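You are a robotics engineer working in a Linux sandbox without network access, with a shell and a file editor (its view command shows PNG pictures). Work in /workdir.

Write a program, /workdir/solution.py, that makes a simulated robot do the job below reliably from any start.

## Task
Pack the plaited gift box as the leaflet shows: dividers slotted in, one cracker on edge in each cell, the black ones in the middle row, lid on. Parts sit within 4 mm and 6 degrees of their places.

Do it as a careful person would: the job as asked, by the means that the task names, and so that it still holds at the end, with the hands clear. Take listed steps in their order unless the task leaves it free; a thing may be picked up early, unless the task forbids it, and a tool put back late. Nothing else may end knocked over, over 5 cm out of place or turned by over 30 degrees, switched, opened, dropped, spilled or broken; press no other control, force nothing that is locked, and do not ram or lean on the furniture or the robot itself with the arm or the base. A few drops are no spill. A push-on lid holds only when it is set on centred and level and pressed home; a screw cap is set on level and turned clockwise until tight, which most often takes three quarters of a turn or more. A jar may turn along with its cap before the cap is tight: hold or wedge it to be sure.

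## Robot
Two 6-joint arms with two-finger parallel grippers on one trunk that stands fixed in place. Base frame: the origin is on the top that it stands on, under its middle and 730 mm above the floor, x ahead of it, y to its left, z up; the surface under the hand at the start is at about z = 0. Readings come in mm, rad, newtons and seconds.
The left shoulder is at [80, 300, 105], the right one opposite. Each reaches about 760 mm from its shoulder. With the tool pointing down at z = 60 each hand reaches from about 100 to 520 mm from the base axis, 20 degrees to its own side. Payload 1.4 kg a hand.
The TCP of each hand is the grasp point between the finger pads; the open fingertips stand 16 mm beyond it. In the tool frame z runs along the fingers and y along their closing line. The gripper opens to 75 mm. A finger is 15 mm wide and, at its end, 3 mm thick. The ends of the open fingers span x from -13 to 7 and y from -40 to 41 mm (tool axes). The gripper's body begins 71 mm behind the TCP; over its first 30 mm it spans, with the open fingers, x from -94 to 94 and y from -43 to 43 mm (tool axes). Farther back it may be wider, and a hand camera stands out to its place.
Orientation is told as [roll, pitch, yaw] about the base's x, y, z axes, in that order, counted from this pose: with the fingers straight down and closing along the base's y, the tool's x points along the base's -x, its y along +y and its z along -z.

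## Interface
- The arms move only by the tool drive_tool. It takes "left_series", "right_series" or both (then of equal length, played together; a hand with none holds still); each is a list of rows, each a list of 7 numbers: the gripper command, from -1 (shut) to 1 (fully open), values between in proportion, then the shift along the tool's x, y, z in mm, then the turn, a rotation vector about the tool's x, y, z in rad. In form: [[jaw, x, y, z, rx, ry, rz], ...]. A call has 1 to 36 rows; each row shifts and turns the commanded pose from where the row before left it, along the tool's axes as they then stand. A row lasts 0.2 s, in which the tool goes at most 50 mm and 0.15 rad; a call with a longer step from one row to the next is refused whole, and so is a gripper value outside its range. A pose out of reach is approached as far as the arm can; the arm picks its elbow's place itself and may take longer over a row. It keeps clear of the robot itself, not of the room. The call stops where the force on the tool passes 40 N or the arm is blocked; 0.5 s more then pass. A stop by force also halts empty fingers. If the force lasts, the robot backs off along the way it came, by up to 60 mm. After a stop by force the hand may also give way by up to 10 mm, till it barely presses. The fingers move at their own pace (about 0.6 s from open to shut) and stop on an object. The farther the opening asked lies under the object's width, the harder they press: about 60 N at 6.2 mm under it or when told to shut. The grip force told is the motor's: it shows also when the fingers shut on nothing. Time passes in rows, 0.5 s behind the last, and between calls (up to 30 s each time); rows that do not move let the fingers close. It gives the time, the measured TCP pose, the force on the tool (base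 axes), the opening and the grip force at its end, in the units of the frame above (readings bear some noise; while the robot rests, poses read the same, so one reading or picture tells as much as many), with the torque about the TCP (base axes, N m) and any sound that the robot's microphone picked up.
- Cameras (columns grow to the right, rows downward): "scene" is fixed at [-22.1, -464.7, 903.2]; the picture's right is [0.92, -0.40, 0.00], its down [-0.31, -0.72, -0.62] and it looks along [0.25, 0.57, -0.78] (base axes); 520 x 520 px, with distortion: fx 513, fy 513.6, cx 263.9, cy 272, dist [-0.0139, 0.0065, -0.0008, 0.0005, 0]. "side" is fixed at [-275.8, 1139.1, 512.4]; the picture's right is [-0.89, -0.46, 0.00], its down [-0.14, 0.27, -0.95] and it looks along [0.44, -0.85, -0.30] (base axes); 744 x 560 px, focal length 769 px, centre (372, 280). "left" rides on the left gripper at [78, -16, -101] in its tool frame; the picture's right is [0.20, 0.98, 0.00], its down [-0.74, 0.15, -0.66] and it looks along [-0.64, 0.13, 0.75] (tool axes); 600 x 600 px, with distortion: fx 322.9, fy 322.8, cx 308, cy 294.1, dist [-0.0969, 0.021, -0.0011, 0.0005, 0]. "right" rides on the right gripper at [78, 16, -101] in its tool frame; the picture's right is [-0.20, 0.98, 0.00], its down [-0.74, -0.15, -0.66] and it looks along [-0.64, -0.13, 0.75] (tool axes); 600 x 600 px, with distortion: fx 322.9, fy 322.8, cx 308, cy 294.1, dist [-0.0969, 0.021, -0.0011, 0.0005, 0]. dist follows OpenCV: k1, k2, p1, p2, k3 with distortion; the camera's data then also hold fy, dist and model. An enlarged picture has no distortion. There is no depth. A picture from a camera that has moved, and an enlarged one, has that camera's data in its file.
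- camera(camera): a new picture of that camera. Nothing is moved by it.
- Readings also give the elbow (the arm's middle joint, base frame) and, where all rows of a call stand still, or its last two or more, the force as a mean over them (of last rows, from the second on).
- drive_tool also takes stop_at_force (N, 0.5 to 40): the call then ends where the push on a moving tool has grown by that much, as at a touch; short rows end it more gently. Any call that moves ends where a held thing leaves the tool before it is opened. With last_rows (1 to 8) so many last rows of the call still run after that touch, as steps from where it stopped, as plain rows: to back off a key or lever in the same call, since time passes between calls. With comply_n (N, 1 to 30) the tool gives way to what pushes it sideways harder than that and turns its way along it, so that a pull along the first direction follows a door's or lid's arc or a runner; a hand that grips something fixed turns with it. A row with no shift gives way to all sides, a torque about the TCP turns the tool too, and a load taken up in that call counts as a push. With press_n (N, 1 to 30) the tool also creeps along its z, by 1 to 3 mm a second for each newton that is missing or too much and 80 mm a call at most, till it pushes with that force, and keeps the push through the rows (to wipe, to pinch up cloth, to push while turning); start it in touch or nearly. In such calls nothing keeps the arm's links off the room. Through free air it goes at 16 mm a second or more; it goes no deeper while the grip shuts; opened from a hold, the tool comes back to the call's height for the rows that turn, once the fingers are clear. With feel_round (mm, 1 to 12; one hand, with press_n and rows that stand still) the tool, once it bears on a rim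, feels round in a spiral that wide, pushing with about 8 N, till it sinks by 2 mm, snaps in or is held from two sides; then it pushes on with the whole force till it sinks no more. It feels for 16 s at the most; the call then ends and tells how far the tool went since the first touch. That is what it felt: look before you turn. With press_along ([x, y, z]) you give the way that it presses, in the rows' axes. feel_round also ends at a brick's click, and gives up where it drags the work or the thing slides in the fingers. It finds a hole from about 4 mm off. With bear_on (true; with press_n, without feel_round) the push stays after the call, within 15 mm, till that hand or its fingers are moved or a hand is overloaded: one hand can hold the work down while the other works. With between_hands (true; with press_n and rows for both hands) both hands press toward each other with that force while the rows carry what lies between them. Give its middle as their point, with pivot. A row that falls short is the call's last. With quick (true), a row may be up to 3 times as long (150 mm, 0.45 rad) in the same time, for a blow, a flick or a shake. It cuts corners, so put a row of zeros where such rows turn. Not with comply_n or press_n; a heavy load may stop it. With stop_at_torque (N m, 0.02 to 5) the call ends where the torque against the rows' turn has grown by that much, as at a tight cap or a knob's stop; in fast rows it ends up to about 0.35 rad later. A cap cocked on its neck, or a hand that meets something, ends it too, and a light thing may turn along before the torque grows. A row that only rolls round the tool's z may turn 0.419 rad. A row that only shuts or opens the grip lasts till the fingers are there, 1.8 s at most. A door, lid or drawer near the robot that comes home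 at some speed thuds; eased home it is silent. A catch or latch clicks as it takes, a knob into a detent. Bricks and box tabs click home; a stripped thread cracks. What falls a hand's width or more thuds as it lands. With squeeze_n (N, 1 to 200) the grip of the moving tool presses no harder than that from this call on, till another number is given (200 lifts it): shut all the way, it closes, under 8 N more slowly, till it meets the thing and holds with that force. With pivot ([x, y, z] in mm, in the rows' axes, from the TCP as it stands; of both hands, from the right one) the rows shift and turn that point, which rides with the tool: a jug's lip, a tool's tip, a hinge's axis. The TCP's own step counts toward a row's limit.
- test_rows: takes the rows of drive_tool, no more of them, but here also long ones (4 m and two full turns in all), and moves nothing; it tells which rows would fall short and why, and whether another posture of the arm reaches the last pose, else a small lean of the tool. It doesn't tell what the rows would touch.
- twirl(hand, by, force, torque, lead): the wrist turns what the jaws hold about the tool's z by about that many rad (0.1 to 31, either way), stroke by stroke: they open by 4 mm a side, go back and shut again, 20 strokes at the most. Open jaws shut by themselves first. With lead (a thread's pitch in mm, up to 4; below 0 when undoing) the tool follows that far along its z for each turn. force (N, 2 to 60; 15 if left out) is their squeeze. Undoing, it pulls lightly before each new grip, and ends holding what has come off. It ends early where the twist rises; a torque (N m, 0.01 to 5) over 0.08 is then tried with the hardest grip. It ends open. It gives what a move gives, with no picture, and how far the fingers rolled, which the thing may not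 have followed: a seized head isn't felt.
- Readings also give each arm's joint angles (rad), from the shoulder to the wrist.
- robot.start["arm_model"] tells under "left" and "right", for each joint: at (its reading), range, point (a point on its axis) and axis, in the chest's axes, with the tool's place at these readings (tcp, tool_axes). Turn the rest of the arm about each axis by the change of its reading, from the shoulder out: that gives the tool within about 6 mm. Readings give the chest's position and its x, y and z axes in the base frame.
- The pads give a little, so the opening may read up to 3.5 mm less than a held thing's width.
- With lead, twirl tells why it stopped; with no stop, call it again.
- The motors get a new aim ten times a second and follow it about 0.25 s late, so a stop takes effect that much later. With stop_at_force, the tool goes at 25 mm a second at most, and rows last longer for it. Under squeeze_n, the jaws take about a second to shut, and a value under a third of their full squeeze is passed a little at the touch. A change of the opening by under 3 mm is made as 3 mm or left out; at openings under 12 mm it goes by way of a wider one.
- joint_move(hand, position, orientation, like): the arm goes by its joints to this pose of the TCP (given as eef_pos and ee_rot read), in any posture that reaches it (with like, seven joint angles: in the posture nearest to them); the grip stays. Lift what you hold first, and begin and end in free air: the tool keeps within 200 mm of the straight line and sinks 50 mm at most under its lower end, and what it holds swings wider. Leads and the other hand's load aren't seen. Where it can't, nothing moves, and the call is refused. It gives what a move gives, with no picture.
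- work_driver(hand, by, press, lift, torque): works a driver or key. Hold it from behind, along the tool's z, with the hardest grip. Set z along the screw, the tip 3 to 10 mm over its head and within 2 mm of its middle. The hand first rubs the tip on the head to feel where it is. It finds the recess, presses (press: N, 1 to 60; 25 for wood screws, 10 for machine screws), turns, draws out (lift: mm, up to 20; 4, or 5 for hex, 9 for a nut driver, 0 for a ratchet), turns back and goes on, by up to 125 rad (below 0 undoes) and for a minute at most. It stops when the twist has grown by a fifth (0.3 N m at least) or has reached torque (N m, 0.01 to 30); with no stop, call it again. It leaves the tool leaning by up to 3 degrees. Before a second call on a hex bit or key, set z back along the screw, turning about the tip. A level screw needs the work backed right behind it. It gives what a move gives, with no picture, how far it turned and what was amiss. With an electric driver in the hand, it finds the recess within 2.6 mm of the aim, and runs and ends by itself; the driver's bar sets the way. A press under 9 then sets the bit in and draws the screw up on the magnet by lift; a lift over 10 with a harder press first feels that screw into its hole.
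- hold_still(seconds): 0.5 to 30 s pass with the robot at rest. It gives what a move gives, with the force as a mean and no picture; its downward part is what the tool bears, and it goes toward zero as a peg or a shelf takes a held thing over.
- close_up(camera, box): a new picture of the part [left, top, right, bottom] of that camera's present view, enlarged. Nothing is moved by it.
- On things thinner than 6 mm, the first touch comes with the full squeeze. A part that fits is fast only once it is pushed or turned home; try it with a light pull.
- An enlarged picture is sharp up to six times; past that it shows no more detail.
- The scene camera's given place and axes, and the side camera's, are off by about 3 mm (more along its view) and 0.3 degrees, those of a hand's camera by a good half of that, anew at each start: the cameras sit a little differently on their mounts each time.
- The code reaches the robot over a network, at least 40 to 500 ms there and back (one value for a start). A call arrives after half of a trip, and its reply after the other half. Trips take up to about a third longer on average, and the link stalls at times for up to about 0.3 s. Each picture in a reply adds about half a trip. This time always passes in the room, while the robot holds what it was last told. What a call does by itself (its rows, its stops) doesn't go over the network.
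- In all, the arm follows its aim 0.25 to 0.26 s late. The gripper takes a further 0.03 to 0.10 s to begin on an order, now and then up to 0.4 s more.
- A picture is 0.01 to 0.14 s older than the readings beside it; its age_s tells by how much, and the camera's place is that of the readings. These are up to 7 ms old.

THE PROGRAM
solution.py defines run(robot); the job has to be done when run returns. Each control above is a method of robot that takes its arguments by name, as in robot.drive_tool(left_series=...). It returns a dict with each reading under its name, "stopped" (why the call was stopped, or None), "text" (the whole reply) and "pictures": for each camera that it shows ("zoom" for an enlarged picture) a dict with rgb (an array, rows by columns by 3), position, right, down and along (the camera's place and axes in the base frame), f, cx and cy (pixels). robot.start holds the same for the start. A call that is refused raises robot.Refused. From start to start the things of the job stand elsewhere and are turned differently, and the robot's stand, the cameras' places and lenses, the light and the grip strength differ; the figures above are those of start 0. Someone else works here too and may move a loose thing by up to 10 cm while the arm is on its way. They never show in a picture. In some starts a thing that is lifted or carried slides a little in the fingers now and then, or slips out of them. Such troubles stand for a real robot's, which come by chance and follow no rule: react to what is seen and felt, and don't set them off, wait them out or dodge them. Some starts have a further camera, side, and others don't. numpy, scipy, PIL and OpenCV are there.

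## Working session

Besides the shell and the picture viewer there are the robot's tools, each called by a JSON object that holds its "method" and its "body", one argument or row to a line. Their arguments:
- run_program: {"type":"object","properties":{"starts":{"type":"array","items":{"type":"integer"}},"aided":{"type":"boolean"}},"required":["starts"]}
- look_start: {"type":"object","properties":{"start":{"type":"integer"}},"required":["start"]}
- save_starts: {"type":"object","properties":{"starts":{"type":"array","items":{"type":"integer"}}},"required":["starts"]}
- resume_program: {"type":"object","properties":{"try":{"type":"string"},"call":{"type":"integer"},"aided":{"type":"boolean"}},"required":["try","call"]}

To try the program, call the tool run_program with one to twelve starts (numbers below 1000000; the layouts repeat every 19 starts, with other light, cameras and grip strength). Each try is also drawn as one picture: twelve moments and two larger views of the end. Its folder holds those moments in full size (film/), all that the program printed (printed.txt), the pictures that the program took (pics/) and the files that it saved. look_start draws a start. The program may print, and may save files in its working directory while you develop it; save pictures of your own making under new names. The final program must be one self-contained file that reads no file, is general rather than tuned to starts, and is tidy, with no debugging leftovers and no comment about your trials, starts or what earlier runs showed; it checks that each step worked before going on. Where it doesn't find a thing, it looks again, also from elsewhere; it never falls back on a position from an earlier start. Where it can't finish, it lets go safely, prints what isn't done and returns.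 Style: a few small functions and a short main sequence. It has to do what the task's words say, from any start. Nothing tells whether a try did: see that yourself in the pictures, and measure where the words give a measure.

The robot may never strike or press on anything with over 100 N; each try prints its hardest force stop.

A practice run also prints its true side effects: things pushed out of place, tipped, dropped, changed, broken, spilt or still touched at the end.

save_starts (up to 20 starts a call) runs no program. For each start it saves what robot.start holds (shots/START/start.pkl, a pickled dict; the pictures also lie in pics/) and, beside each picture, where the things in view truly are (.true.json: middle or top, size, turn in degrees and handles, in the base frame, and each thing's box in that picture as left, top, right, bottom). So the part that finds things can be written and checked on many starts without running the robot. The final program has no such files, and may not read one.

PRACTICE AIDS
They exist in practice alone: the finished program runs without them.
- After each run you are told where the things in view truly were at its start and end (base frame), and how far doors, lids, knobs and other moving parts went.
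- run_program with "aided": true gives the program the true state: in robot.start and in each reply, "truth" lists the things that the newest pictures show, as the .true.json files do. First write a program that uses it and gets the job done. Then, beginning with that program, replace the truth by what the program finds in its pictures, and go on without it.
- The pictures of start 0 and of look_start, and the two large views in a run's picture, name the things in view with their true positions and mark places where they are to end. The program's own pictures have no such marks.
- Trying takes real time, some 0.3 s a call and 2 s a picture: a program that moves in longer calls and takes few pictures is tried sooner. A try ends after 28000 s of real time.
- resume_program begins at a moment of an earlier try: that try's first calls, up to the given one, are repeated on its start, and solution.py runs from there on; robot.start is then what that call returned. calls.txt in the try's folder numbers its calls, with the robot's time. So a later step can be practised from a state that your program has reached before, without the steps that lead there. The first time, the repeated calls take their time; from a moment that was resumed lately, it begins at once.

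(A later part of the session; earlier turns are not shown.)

```bash
cd /workdir/dev; cat build.sh; wc -l p*.py; cat p1_geom.py p2_models.py
```

```text
#!/bin/bash
cd /workdir/dev
if [ "$1" = clean ]; then cat p1_geom.py p2_models.py p3_vision.py p4_arm.py p5_plan.py p6_job.py | grep -v '^ *note(\|^ *scene_shot(' > ../solution.py
else cat p1_geom.py p2_models.py p3_vision.py p4_arm.py p5_plan.py dbg.py p6_job.py "$@" > ../solution.py; fi
python3 -m py_compile ../solution.py && wc -l ../solution.py
   97 p1_geom.py
  196 p2_models.py
  257 p3_vision.py
  243 p4_arm.py
  176 p5_plan.py
  436 p6_job.py
    3 patch1.py
 1408 total
"""Packs the plaited gift box: long dividers, short divider, black, yellow and pink crackers, lid.

Every thing has a small model of coloured convex parts. The scene camera finds the things; the hand
camera fits the same models before each grip and while a part is lowered, because the arm's own
readings are too rough for the slots. Lengths are in mm, angles in rad, poses are 4 x 4 matrices.
"""
import collections
import contextlib
import functools
import itertools

import cv2
import numpy as np
from scipy.ndimage import gaussian_filter1d
from scipy.spatial import ConvexHull
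from scipy.spatial.transform import Rotation

inv = np.linalg.inv
norm = np.linalg.norm


class Hopeless(Exception):
    """The job cannot be finished."""


class Trouble(Exception):
    """A step did not work out, but may do so at another attempt."""


class Lost(Trouble):
    """The thing given as its argument is not where it was last seen."""

    def __str__(self):
        return f'the {self.args[0].name} is not where it was'


class Slipped(Trouble):
    """The part has left the fingers, at the spot given as its argument."""

    def __str__(self):
        return 'it slips out of the fingers'


# ---------------------------------------------------------------- poses

def frame(shift=(0, 0, 0), turn=(0, 0, 0)):
    pose = np.eye(4)
    pose[:3, :3] = cv2.Rodrigues(np.array(turn, float))[0]
    pose[:3, 3] = shift
    return pose


def upright(shift, yaw):
    return frame(shift, (0, 0, yaw))


def above(pose, height):
    return frame((0, 0, height)) @ pose


def turn_of(pose):
    return Rotation.from_matrix(pose[:3, :3]).as_rotvec()


def yaw_of(pose):
    return np.arctan2(pose[1, 0], pose[0, 0])


def levelled(pose, height=0.0):
    return upright((*pose[:2, 3], height), yaw_of(pose))


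def mapped(pose, points):
    return np.asarray(points, float) @ pose[:3, :3].T + pose[:3, 3]


def gap(pose, other, points):
    """How far these points of a thing at pose lie from those at the other pose, at most."""
    return norm(mapped(pose, points) - mapped(other, points), axis=1).max()


def frames(shifts, turns):
    poses = np.tile(np.eye(4), (len(shifts), 1, 1))
    poses[:, :3, 3], poses[:, :3, :3] = shifts, turns.as_matrix()
    return poses


def scatter(spot, reach, count):
    """Poses turned anyhow, within reach of a spot."""
    random = np.random.default_rng(0)
    return frames(spot + random.uniform(-1, 1, (count, 3)) * reach, Rotation.random(count, random))


BOTH_WAYS = (np.eye(4), upright((0, 0, 0), np.pi))
DOWN, NOWHERE = frame(turn=(0, np.pi, 0)), frame((0, 0, 5000))


# ---------------------------------------------------------------- models of the things

# Colours are log(red / green), log(green / blue) and a quarter of log(green).
COLOUR = {name: np.array(value) for name, value in dict(
    table=(0.25, 0.22, 1.12), straw=(0.14, 0.42, 1.28), red=(0.85, 0.20, 1.02), cream=(0.05, 0.11, 1.30),
    brown=(0.42, 0.45, 1.18), oak=(0.30, 0.36, 1.13), black=(0.35, 0.03, 0.95), yellow=(0.15, 0.55, 1.30),
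    pink=(0.50, 0.12, 1.25), grey=(0.02, 0.0, 1.03), dark=(0.25, 0.22, 0.9), shade=(0.30, 0.30, 0.85)).items()}
MIX = np.float32([[1, 0, 0], [-1, 1, 0.25], [0, -1, 0]])

# How a part looks, in evened colours and grain: the mean and the spread.
LOOKS = {'black': ((0.40, 0.14, -0.45, -0.10), (0.055, 0.075, 0.10, 0.06)),
         'yellow': ((0.31, 0.73, -0.04, -0.105), (0.075, 0.10, 0.115, 0.045)),
         'pink': ((0.75, 0.26, -0.12, -0.11), (0.14, 0.065, 0.115, 0.04)),
         'long': ((0.18, 0.31, 0.03, -0.225), (0.065, 0.10, 0.17, 0.075)),
         'short': ((0.50, 0.43, -0.28, -0.2), (0.045, 0.065, 0.10, 0.05)),
         'lid': ((0.38, 0.53, -0.04, -0.16), (0.17, 0.09, 0.16, 0.045))}


def faces(hull):
    return np.unique(hull.equations.round(5) + 0.0, axis=0).astype(np.float32)


def skin(hull, count):
    """Points spread evenly over a hull, and their normals."""
    facets = hull.points[hull.simplices]
    areas = norm(np.cross(facets[:, 1] - facets[:, 0], facets[:, 2] - facets[:, 0]), axis=1)
    shares = (np.arange(int(count))[:, None] * (0.8192, 0.6710, 0.5497) + 0.5) % 1
    index = np.searchsorted(np.cumsum(areas) / areas.sum(), shares[:, 0])
    a, b = np.sqrt(shares[:, 1:2]), shares[:, 2:]
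    return (1 - a) * facets[index, 0] + a * (1 - b) * facets[index, 1] + a * b * facets[index, 2], hull.equations[index, :3]


class Shape:
    """Convex parts with their colours, points along their edges and round their red tiles, and a cloud all over them."""

    def __init__(self, parts, tiles=()):
        self.corners = np.vstack([corners for corners, _ in parts])
        self.middle = (self.corners.min(0) + self.corners.max(0)) / 2
        self.parts, edges, skins = [], [], []
        for corners, colour in parts:
            hull = ConvexHull(corners)
            planes = hull.equations
            self.parts.append((faces(hull), COLOUR[colour]))
            skins.append(skin(hull, hull.area / 50)[0])
            edges += [(*corners[np.intersect1d(hull.simplices[i], hull.simplices[j])], np.zeros(3))
                      for i, row in enumerate(hull.neighbors) for j in row
                      if j > i and planes[i, :3] @ planes[j, :3] < 0.99]
        edges += [(tile[i - 1], tile[i], (tile[i - 2] - tile[i - 1]) / 2) for tile in tiles for i in range(4)]
        marks = []
        for a, b, inward in edges:
            count = max(3, int(norm(b - a) / 3))
            marks += [(a + (b - a) * (i + 0.5) / count, (b - a) / norm(b - a), inward) for i in range(count)]
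        self.points, self.tangents, self.inward = np.array(marks).transpose(1, 0, 2)
        self.cloud = np.vstack([self.points[::2], *skins])


class Thing:
    """A thing at its present pose. Its holder is what it stands in, or the thing itself."""

    def __init__(self, name, shape, pose):
        self.name, self.shape, self.pose, self.holder = name, shape, pose, self

    def corners(self):
        return mapped(self.pose, self.shape.corners)

    def middle(self):
        return mapped(self.pose, self.shape.middle)


def cuboid(x, y, z):
    return np.array(list(itertools.product(x, y, z)), float)


def slab(a, b, z):
    return cuboid((-a, a), (-b, b), z)


def walls(a, b, thick, z):
    return [wall for s in (-1, 1) for wall in (cuboid((-a, a), (s * b, s * (b - thick)), z),
                                               cuboid((s * a, s * (a - thick)), (-b, b), z))]


def plate(outline, half=1.5):
    return np.array([(x, y, z) for x, z in outline for y in (-half, half)], float)


def painted(colour, solids):
    return [(solid, colour) for solid in solids]


def red_tiles(corner, across, up, columns, rows, phase=1):
    """The whole red tiles of a twill panel: the third strip from each side; on walls only the level ones."""
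    spans = [(i, j, 2, 1) for j in (2, rows - 3) for i in range(columns - 1) if (i - j) % 4 == phase]
    if rows > 8:
        spans = [span for span in spans if 2 < span[0] < columns - 4]
        spans += [(i, j, 1, 2) for i in (2, columns - 3) for j in range(3, rows - 4) if (i - j + 1) % 4 == phase]
    steps = np.array([np.divide(across, columns), np.divide(up, rows)])
    return [corner + np.array([(i, j), (i + w, j), (i + w, j + h), (i, j + h)]) @ steps for i, j, w, h in spans]


def wall_tiles(a, b, thick, z, columns, inside=False):
    """Red tiles on the outer or the inner faces of four walls."""
    x, y, up = (thick - a, thick - b, z[1] - z[0]) if inside else (a, b, z[1] - z[0])
    return [tile for s in (-1, 1) for tile in
            red_tiles((-a * s, -y * s, z[0]), (2 * a * s, 0, 0), (0, 0, up), columns[0], 8)
            + red_tiles((-x * s, (b - thick) * s, z[0]), (0, 2 * (thick - b) * s, 0), (0, 0, up), columns[1], 8)]


TABLE_MIDDLE, TABLE_REACH, EASELS = np.array([305, 0, 30]), np.array([245, 750, 30]), 550
FLOOR, LEDGE, RIM, RADIUS = 9.5, 41.0, 58.0, 33.5
JIG = Shape(painted('oak', [slab(104.5, 76, (0, 6))] + [stop * (s, s, 1) for s in (-1, 1) for stop in (
    cuboid((-59, 59), (56, 75.5), (6, 18)), cuboid((84, 103), (-39.5, 39.5), (6, 18)))]))
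BOX = Shape(painted('straw', walls(83, 55, 4, (6, RIM)) + walls(88, 60, 5, (LEDGE - 6, LEDGE)) + [slab(82, 54, (6, FLOOR))]),
            red_tiles((-83, -55, FLOOR), (166, 0, 0), (0, 110, 0), 28, 18, phase=3)
            + wall_tiles(83.25, 55.25, 4.25, (FLOOR, 57.3), (28, 17)) + wall_tiles(83, 55, 4, (FLOOR, 57.3), (28, 17), inside=True))
LID = Shape(painted('straw', [slab(87, 59, (0, 47)), slab(38.5, 8, (59, 71))]
                    + [cuboid((22 * s, 34 * s), (-6, 6), (47, 59)) for s in (-1, 1)]),
            red_tiles((-87, -59, 47.25), (174, 0, 0), (0, 118, 0), 29, 20) + wall_tiles(87.25, 59.25, 3.25, (-0.5, 43.5), (29, 19)))
LONG = Shape(painted('cream', [plate([(2, 0), (75, 0), (78, 3), (78, 41), (75, 44), (5, 44), (2, 40)]) * (s, 1, 1)
                               for s in (-1, 1)] + [slab(2, 1.5, (0, 22))]))
SHORT = Shape(painted('brown', [plate([(-50, 22), (50, 22), (50, 41), (47, 44), (-47, 44), (-50, 41)]),
                                slab(15.5, 1.5, (0, 22))]
                      + [plate([(19.5, 0), (47, 0), (50, 3), (50, 22), (19.5, 22)]) * (s, 1, 1) for s in (-1, 1)]))
BLOCK = Shape(painted('oak', [cuboid((-50, 50), y, (0, 16.2)) * (1, s, 1) for y in ((2, 36), (40, 55)) for s in (-1, 1)])
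              + painted('shade', [slab(49, 2, (0, 14)) + (0, y, 0) for y in (-38, 0, 38)]))
STAND = Shape(painted('straw', walls(39.8, 72, 3.9, (0, 34.3)) + [slab(39, 70, (0, 5))]
                      + [slab(39, 1.5, (0, 34.3)) + (0, y, 0) for y in (-42, -14, 14, 42)]))
CIRCLE = np.array([(np.cos(a), np.sin(a)) for a in np.arange(0.5, 12) * np.pi / 6])
CRACKER = {colour: Shape([(np.vstack([plate(33 * CIRCLE, 6), plate(29 * CIRCLE, 10.5)]), colour)]) for colour in ('black', 'yellow', 'pink')}
DIVIDERS = ('long', 'short')

# What is sought on the table: how many of it, and the ways in which it may be filled.
SOUGHT = {
    'box': (1, [[('box', BOX, 0, 0), ('jig', JIG, 0, 0)]]),
    'lid': (1, [[('lid', LID, 0, 0)]]),
    'stand': (2, [[('stand', STAND, 0, 0)] + [(colour, CRACKER[colour], y, 5 + RADIUS) for colour, y in zip(CRACKER, places)]
                  for places in ((-56, 0, 56), (0, 56, -56), (-56, 56, 0))]),
    'block': (1, [[('block', BLOCK, 0, 0), ('short', SHORT, -38, 5), ('long', LONG, 0, 5), ('long', LONG, 38, 5)]])}

ACROSS = upright((0, 0, FLOOR), np.pi / 2)
# The leaflet's steps: a part's name and its place in the box, whose y points away from the robot.
STEPS = ([('long', frame((0, y, FLOOR))) for y in (17.5, -17.5)] + [('short', ACROSS)]
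         + [(colour, frame((x, y, FLOOR + RADIUS))) for colour, y in (('black', 0), ('yellow', 35), ('pink', -35))
            for x in (-40.25, 40.25)] + [('lid', frame((0, 0, LEDGE)))])

# The places in which a holder keeps a part upright.
SEATS = ([('stand', name, frame((0, y, 5 + RADIUS))) for name in CRACKER for y in range(-56, 57, 28)]
         + [('block', name, frame((0, y, 5))) for name in DIVIDERS for y in (-38, 0, 38)]
         + [('box', other, place) for name, place in STEPS for other in (CRACKER if name in CRACKER else [name])])

# The ways in which a part comes to rest on the table.
RESTS = {'lid': [np.eye(4)], **dict.fromkeys(DIVIDERS, [frame((0, 0, 1.5), (np.pi / 2, 0, 0)), np.eye(4)]),
         **dict.fromkeys(CRACKER, [frame((0, 0, 11.5), (np.pi / 2, 0, 0)), frame((0, 0, RADIUS))])}

# A grip, in the part's axes: the hand's pose, its way back, the part's width there, the opening on the way in,
# whether the part can be packed so, and its merit.
Grip = collections.namedtuple('Grip', 'pose back width opening packs merit')


def grips(spots, width, tilts=(-0.3, 0, 0.3), packs=False, merit=0):
    """Grips with the fingertips at these poses, whose y is the closing line and whose z is the way back."""
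    return [Grip(way @ spot @ frame(turn=(0, -tilt, 0)) @ DOWN @ frame((1.5, 0, -16)), (way @ spot)[:3, 2], width,
                 min(width + slack, 75), packs, merit + slack / 30 - abs(tilt - 0.2 * packs))
            for way in BOTH_WAYS for spot in spots for tilt in tilts for slack in (20, 11.5)]


def either_end(x, y, z, turn):
    return [frame((end * x, y, z), turn) @ way for end in (-1, 1) for way in BOTH_WAYS]


def divider_grips(x, z, tilt, half):
    """By the faces from above; else by the edges, or by the faces from below or from an end."""
    return (grips([frame((x, 0, z))], 3, np.arange(-0.1, tilt + 0.01, 0.05), packs=True)
            + grips(either_end(half * 0.72, 5.5, 22, (np.pi / 2, 0, 0)), 44)
            + grips(either_end(half * 0.7, 0, 17, (0, np.pi, 0)), 3)
            + grips([frame((half - 18, 0, 22), (0, np.pi / 2, 0)) @ way for way in BOTH_WAYS], 3))


# How a part is handled: its grips, the opening at which it is let go, the height over its place at which it begins
# to enter, and the turns that leave it the same.
Handling = collections.namedtuple('Handling', 'grips release entry spins', defaults=[[np.eye(4)]])
HANDLING = {'long': Handling(divider_grips(-8, 27, 0.5, 78), 13, 49), 'short': Handling(divider_grips(0, 33, 0.35, 50), 13, 48),
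            'lid': Handling(grips([frame((0, 0, 55))], 16, np.arange(-0.1, 0.61, 0.05), packs=True)
                            + grips([frame((0, 57.5, 20), (0, np.pi, 0)) @ way for way in BOTH_WAYS], 3), 30, RIM - LEDGE),
            **dict.fromkeys(CRACKER, Handling(grips([frame((0, 0, 17))], 23, np.arange(-0.35, 0.61, 0.05), packs=True)
                                              + grips([frame((0, 0, 22))], 23, np.arange(-0.3, 0.61, 0.1), packs=True, merit=-0.4)
                                              + grips([frame((0, 9, 0), (np.pi / 2, 0, 0))], 68), 27, 44,
                                              [frame(turn=(0, turn, 0)) for turn in np.arange(12) * np.pi / 6]))}

# The lid goes on with one corner first: its height, how far it stands out at that corner, and its share of the slant.
LID_WAY = [(height, 1.5, 1) for height in (52, 45, 39, 34, 29, 25, 22)] + [
    (20.5, 0.3, 1), (19, -0.5, 1), (15, -0.5, 1), (11, -0.3, 0.6), (8, 0, 0.2), (5, 0, 0)]
# Where a part is tried again, along and across its place, when it does not go in.
OFFSETS = [(0, 0), (0, 0), (2, 0), (-2, 0), (1, 1.5), (-1, -1.5), (-1, 1.5), (1, -1.5), (3.5, 0), (-3.5, 0)]
```

```bash
cd /workdir/dev; cat p3_vision.py
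```

```text
# ---------------------------------------------------------------- seeing

def camera_pose(picture):
    pose = frame(picture['position'])
    pose[:3, :3] = Rotation.from_matrix(np.c_[picture['right'], picture['down'], picture['along']]).as_matrix()
    return pose


class View:
    """A picture in the colours of COLOUR, its camera, and a mask of what the robot hides."""

    def __init__(self, picture):
        self.pose = camera_pose(picture)
        self.lens = np.array([[picture['f'], 0, picture['cx'] - 0.5],
                              [0, picture.get('fy', picture['f']), picture['cy'] - 0.5], [0, 0, 1]])
        logs = np.log(cv2.GaussianBlur(picture['rgb'].astype(np.float32), (0, 0), 0.7) + 6)
        self.colours = logs @ MIX
        self.clear = np.ones(logs.shape[:2], np.uint8)

    def pixels(self, points):
        seen = (points - self.pose[:3, 3]) @ (self.pose[:3, :3] @ self.lens.T)
        return seen[..., :2] / np.maximum(seen[..., 2:], 1.0)

    def rays(self, pixels):
        return np.c_[pixels, np.ones(len(pixels))] @ inv(self.lens).T @ self.pose[:3, :3].T

    def hide(self, solids):
        for corners in solids:
            if mapped(inv(self.pose), corners)[:, 2].max() > 0:
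                cv2.fillConvexPoly(self.clear, cv2.convexHull(self.pixels(corners).clip(-9e3, 9e3).astype(np.int32)), 0)

    def shows(self, pixels):
        return pick(self.clear, pixels, cv2.INTER_NEAREST, cv2.BORDER_CONSTANT) > 0


def pick(image, pixels, blend=cv2.INTER_LINEAR, border=cv2.BORDER_REPLICATE):
    grid = pixels.astype(np.float32).reshape(len(pixels), -1, 2)
    return cv2.remap(image, grid, None, blend, borderMode=border).reshape(pixels.shape[:-1] + image.shape[2:])


def cast(view, things, pixels):
    """Depth and colour that the models give at these pixels."""
    rays = view.rays(pixels)
    depth = np.full(len(rays), np.inf, np.float32)
    colour = np.tile(COLOUR['table'], (len(rays), 1))
    for thing in things:
        axes = thing.pose[:3, :3]
        eye, local = (view.pose[:3, 3] - thing.pose[:3, 3]) @ axes, (rays @ axes).T.astype(np.float32)
        for planes, paint in thing.shape.parts:
            slope = planes[:, :3] @ local + np.float32(1e-9)
            cross = -(planes[:, :3] @ eye + planes[:, 3]).astype(np.float32)[:, None] / slope
            entries = np.where(slope < 0, cross, 0)
            entry = entries.max(0)
            hit = np.flatnonzero((entry > 0) & (entry < np.where(slope > 0, cross, np.inf).min(0)) & (entry < depth))
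            depth[hit], colour[hit] = entry[hit], paint
            colour[hit, 2] += 0.1 * (planes[entries[:, hit].argmax(0), :3] @ axes[2] - 1)
    return depth, colour


def visible_edges(view, group, others):
    """Edge points of the group that should show: place, pixel, tangent, normal and the colour step across."""
    points = np.vstack([mapped(thing.pose, thing.shape.points) for thing in group])
    tangents = np.vstack([thing.shape.tangents @ thing.pose[:3, :3].T for thing in group])
    inward = np.vstack([thing.shape.inward @ thing.pose[:3, :3].T for thing in group])
    pixels, things = view.pixels(points), [*group, *others]
    keep = view.shows(pixels)
    keep[keep] = cast(view, things, pixels[keep])[0] > (points[keep] - view.pose[:3, 3]) @ view.pose[:3, 2] - 1
    points, pixels, inward = points[keep], pixels[keep], inward[keep]
    along = view.pixels(points + tangents[keep]) - pixels
    normal = along[:, ::-1] * (1, -1) / (norm(along, axis=1, keepdims=True) + 1e-9)
    step = cast(view, things, pixels + 1.2 * normal)[1] - cast(view, things, pixels - 1.2 * normal)[1]
    side = ((view.pixels(points + inward) - pixels) * normal).sum(1, keepdims=True)
    step = np.where(inward.any(1, keepdims=True), np.sign(side) * (abs(side) > 1) * (COLOUR['red'] - COLOUR['straw']), step)
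    keep = norm(step, axis=1) > 0.05
    return points[keep], pixels[keep], along[keep], normal[keep], step[keep]


def edge_profiles(view, pixels, along, normal, step, reach):
    """Across each edge point: offsets, the size of the expected colour step there, and how like it that is."""
    offsets = np.arange(-reach - 1, reach + 1.1, 0.5)
    line = pixels[:, None] + normal[:, None] * offsets[:, None]
    colours = sum(pick(view.colours, line + shift * along[:, None]) for shift in (-0.7, 0, 0.7)) / 3
    change, size = colours[:, 4:] - colours[:, :-4], norm(step, axis=1, keepdims=True)
    strength = np.einsum('nkc,nc->nk', change, step / size).clip(0)
    likeness = np.tanh(2 * strength / np.maximum(size, 0.15)) * strength ** 2 / ((change ** 2).sum(2) + 1e-5)
    return offsets[2:-2], strength, likeness * view.shows(line[:, 2:-2])


def search_edges(offsets, likeness, gain, done, blurs):
    """The best of many small pose changes, each drawn toward the edges near it."""
    rows, squares = np.arange(len(gain)), np.einsum('ni,nj->nij', gain, gain).reshape(-1, 36)
    trials = np.random.default_rng(0).normal(size=(2000, 6)) * 0.8
    for blur, count in zip(blurs, (50, 20, 8)):
        mass = gaussian_filter1d(likeness, 2 * blur, axis=1, mode='constant') + 1e-6
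        middle = gaussian_filter1d(likeness * offsets, 2 * blur, axis=1, mode='constant') / mass
        for _ in range(12):
            index = np.rint((trials @ gain.T - offsets[0]) * 2).astype(int).clip(0, len(offsets) - 1)
            index = index[np.argsort(-mass[rows, index].sum(1))[:count]]
            weight, hold = mass[rows, index] / mass[rows, index].mean(1, keepdims=True), 4 * blur ** 2
            trials = np.linalg.solve((weight @ squares).reshape(-1, 6, 6) + hold * np.eye(6),
                                     ((weight * middle[rows, index]) @ gain - hold * done)[..., None])[..., 0]
    return trials[0]


def settle_edges(offsets, strength, likeness, gain, done):
    """The pose change that lays the edge points on the nearest peaks, by robust least squares."""
    before, here, after = strength[:, :-2], strength[:, 1:-1], strength[:, 2:]
    peak = (here >= after) & (here > before)
    places = offsets[1:-1] + 0.25 * peak * (after - before) / np.maximum(2 * here - after - before, 1e-6)
    change, rows = np.zeros(6), np.arange(len(gain))
    for width in np.repeat(np.geomspace(offsets[-1] / 2, 0.7, 4), 3):
        weights = (likeness[:, 1:-1] * peak / (1 + ((places - (gain @ change)[:, None]) / width) ** 2)) ** 2
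        best = weights.argmax(1)
        weighted = gain * weights[rows, best, None]
        change = np.linalg.solve(weighted.T @ gain + np.eye(6), places[rows, best] @ weighted - done)
    return change


def moved(group, motion):
    return [Thing(thing.name, thing.shape, motion @ thing.pose) for thing in group]


def fit(view, group, others, pivot, spread, tries=1, blur=1.5):
    """Lays the group's edges on the picture. Returns the motion that does so and a score from 0 to 1.

    spread is how far the group may be off, as shifts and turns along the axes of pivot.
    """
    def motion(amount):
        return pivot @ frame(*(amount * spread).reshape(2, 3)) @ inv(pivot)

    def refine(done):
        for stage in range(4):
            now = motion(done)
            points, pixels, along, normal, step = visible_edges(view, moved(group, now), others)
            if len(points) < 12:
                return 0.0, done
            gain = np.array([((view.pixels(mapped(motion(done + nudge) @ inv(now), points)) - pixels) * normal).sum(1)
                             for nudge in 0.01 * np.eye(6)]).T / 0.01
            reach = round(np.clip(2.5 * np.percentile(norm(gain, axis=1), 80), 6, 90) if stage == 0 else blur * (5 - stage))
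            offsets, strength, likeness = edge_profiles(view, pixels, along, normal, step, reach)
            weight = np.minimum(norm(step, axis=1, keepdims=True) / 0.25, 1)
            likeness = likeness * weight
            change = (search_edges(offsets, likeness, gain, done, blur * np.array([3.3, 2, 1])) if stage == 0
                      else settle_edges(offsets, strength, likeness, gain, done))
            done = done + change
        return (likeness * (abs(offsets - (gain @ change)[:, None]) <= blur / 2)).max(1).sum() / weight.sum(), done

    starts = np.random.default_rng(1).normal(size=(tries, 6)) * 0.7 * np.sign(np.arange(tries))[:, None]
    score, done = max(map(refine, starts), key=lambda result: result[0] - 0.001 * result[1] @ result[1])
    return motion(done), score


def resemblance(view, soft, group, others=(), shifts=np.zeros((1, 3))):
    """For each shift of the group, how like its colours the softened picture is there, from -1 to 1."""
    outline = view.pixels(np.vstack([thing.corners() for thing in group]))
    middle, half = (outline.max(0) + outline.min(0)) / 2, np.ptp(outline, axis=0) * 0.55
    pixels = middle + half * ((np.arange(220)[:, None] * (0.7549, 0.5698) + 0.5) % 1 * 2 - 1)
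    rays, eye = view.rays(pixels), view.pose[:3, 3]
    depth, colour = cast(view, [*group, *others], pixels)
    points = eye + rays * np.minimum(depth, eye[2] / np.maximum(-rays[:, 2], 0.1))[:, None]
    spots = view.pixels(points + shifts[:, None])
    shown = view.shows(spots)[..., None].astype(np.float32)
    seen, model = (shown * (values - (shown * values).sum(1, keepdims=True) / (shown.sum(1, keepdims=True) + 1e-3))
                   for values in (pick(soft, spots), colour.astype(np.float32)))
    return 2 * (seen * model).sum((1, 2)) / ((seen ** 2 + model ** 2 + 0.05 * (1 - shown)).sum((1, 2)) + 1e-3)


def scan(view, group, centres, others=()):
    """Seeks an upright group within 100 mm of the centres. Returns its likeliest places as (score, group)."""
    def placed(pose):
        return moved(group, pose @ inv(group[0].pose))

    def refined(pose, reach, tries):
        motion, score = fit(view, placed(pose), others, pose, np.array([reach, reach, 1, 0.004, 0.004, 0.14]), tries)
        guess = placed(levelled(motion @ pose))
        return score + resemblance(view, soft, guess, others)[0] / 4, guess

    distance = norm(np.mean(centres, axis=0) - view.pose[:3, 3])
    soft = cv2.GaussianBlur(view.colours, (0, 0), 3.5 * view.lens[0, 0] / distance)
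    shifts, guesses, poses = cuboid(np.arange(-96, 97, 12), np.arange(-96, 97, 12), [0]), [], []
    for centre, yaw in itertools.product(centres, np.arange(24) * np.pi / 12):
        scores = resemblance(view, soft, placed(upright(centre, yaw)), shifts=shifts)
        guesses.append((scores.max(), upright(centre + shifts[scores.argmax()], yaw)))
    for _, pose in sorted(guesses, key=lambda guess: -guess[0]):
        if all(norm((pose - other)[:2] * (60, 60, 0, 1)) > 35 for other in poses):
            poses.append(pose)
    found = [refined(pose, 8, 2) for pose in poses[:16]]
    best = max(found, key=lambda place: place[0])[1][0].pose
    return found + [refined(best @ way, 20, 5) for way in BOTH_WAYS]


def evened(colours):
    """Colours with the cameras' bleaching of bright places undone."""
    return np.log(-np.log(1 - np.exp(colours @ inv(MIX)).clip(1, 258) / 266)) @ MIX


def likelihood(seen, mean, spread):
    return -5 * np.log1p((((seen - mean) / spread) ** 2).sum(-1) / 6) - np.log(spread).sum(-1)


def evidence(view, part, others):
    """At half size: how much each pixel speaks for a part and against the other things, and the depth of those."""
    light = view.colours[..., 2]
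    grain = cv2.medianBlur(cv2.GaussianBlur(abs(light - cv2.GaussianBlur(light, (0, 0), 3)), (0, 0), 2), 5)
    seen = np.dstack([evened(cv2.GaussianBlur(view.colours, (0, 0), 1.5)), np.log(9 * grain + 0.05) / 10])[::2, ::2]
    pixels = 2.0 * np.indices(seen.shape[:2])[::-1].reshape(2, -1).T
    depth, known, rays = (values.reshape(seen.shape[:2] + (-1,)) for values in (*cast(view, others, pixels), view.rays(pixels)))
    ground = view.pose[:3, 3] + rays * np.minimum(depth, view.pose[2, 3] / np.maximum(-rays[..., 2:], 0.01))
    valid = (view.clear[::2, ::2] > 0) & (abs(ground - TABLE_MIDDLE) < TABLE_REACH)[..., :2].all(2)
    surfaces, rest = (known @ (100, 10, 20)).round(), np.full(valid.shape, 2.3)
    if valid.any():
        seen[..., :3] -= np.median((seen[..., :3] - evened(known))[valid], axis=0)
    guessed = cast(view, [part], pixels)[0].reshape(valid.shape) < depth[..., 0]
    look, spread = np.array(LOOKS[part.name])
    if (guessed & valid).sum() > 50:
        look = look + (np.median(seen[guessed & valid], axis=0) - look).clip(-spread, spread)
    own = likelihood(seen, look, spread)
    bare = valid & (cv2.dilate(np.uint8(guessed), np.ones((3, 3))) == 0)
    for surface in np.unique(surfaces[bare]):
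        samples, near = seen[bare & (surfaces == surface)], cv2.dilate(np.uint8(surfaces == surface), np.ones((5, 5))) > 0
        mean = np.median(samples, axis=0)
        spread = np.hypot(1.48 * np.median(abs(samples - mean), axis=0), 0.03)
        rest[near] = np.maximum(rest[near], likelihood(seen[near], mean, spread))
    return view, np.float32(np.dstack([valid * np.tanh((own - rest) / 2), np.minimum(depth, 9e3)]))


def coverage(view, clue, spots, normals, seeds):
    """For each set of points on a hull, how much of the evidence they cover: about -1 to 1 if they are as far off as their seed."""
    rays = spots - view.pose[:3, 3]
    like, behind = pick(clue, view.pixels(spots) / 2, border=cv2.BORDER_CONSTANT).transpose(2, 0, 1)
    area = (-(normals * rays).sum(2)).clip(0) / norm(rays, axis=2) ** 3 * ((seeds - view.pose)[:, None, :3, 3] ** 2).sum(2)
    return 4 * (like * area * (rays @ view.pose[:3, 2] < behind + 4)).mean(1)


def hunt(clues, shape, seeds, spread, obstacles=()):
    """The pose near one of the seeds at which a shape's outline fits the evidence best, and a score.

    The rows of spread are the shifts and turns by which it may be off. It has to rest on the table or the obstacles.
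    """
    hull, random = ConvexHull(shape.corners - shape.middle), np.random.default_rng(0)
    (points, normals), planes = skin(hull, 2000), faces(hull)
    seeds, amounts = np.array(seeds) @ frame(shape.middle), np.zeros((len(seeds), 6))
    for keep, step, count in np.geomspace((min(60 + len(seeds) / 50, 600), 1, 30), (15, 0.05, 2000), 16):
        poses = seeds @ frames((amounts @ spread)[:, :3], Rotation.from_rotvec((amounts @ spread)[:, 3:]))
        lowest = (poses[:, 2, :3] @ hull.points.T).min(1)
        poses[:, 2, 3] = np.maximum(poses[:, 2, 3], -lowest - 1)
        axes, places = poses[:, :3, :3], poses[:, None, :3, 3]
        spots, facing = (vectors[:int(count)] @ axes.transpose(0, 2, 1) for vectors in (points, normals))
        scores = np.mean([coverage(*clue, spots + places, facing, seeds) for clue in clues], axis=0) - 0.0005 * (amounts ** 2).sum(1)
        if len(obstacles) and len(poses) < 2000:
            room = np.array([(planes[:, :3] @ local.T + planes[:, 3:]).max(0) for local in np.float32((obstacles - places) @ axes)])
            scores -= 0.003 * (-room - 0.5).clip(0, 4).sum(1) + 0.01 * (np.minimum(room.min(1), poses[:, 2, 3] + lowest) - 2).clip(0)
        best = np.repeat(np.resize(np.argsort(-scores)[:int(keep)], int(keep)), 8)
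        seeds, amounts = seeds[best], amounts[best] + random.normal(size=(len(best), 6)) * step * (np.arange(len(best)) % 8 / 5)[:, None]
    return poses[best[0]] @ frame(-shape.middle), scores[best[0]]
```

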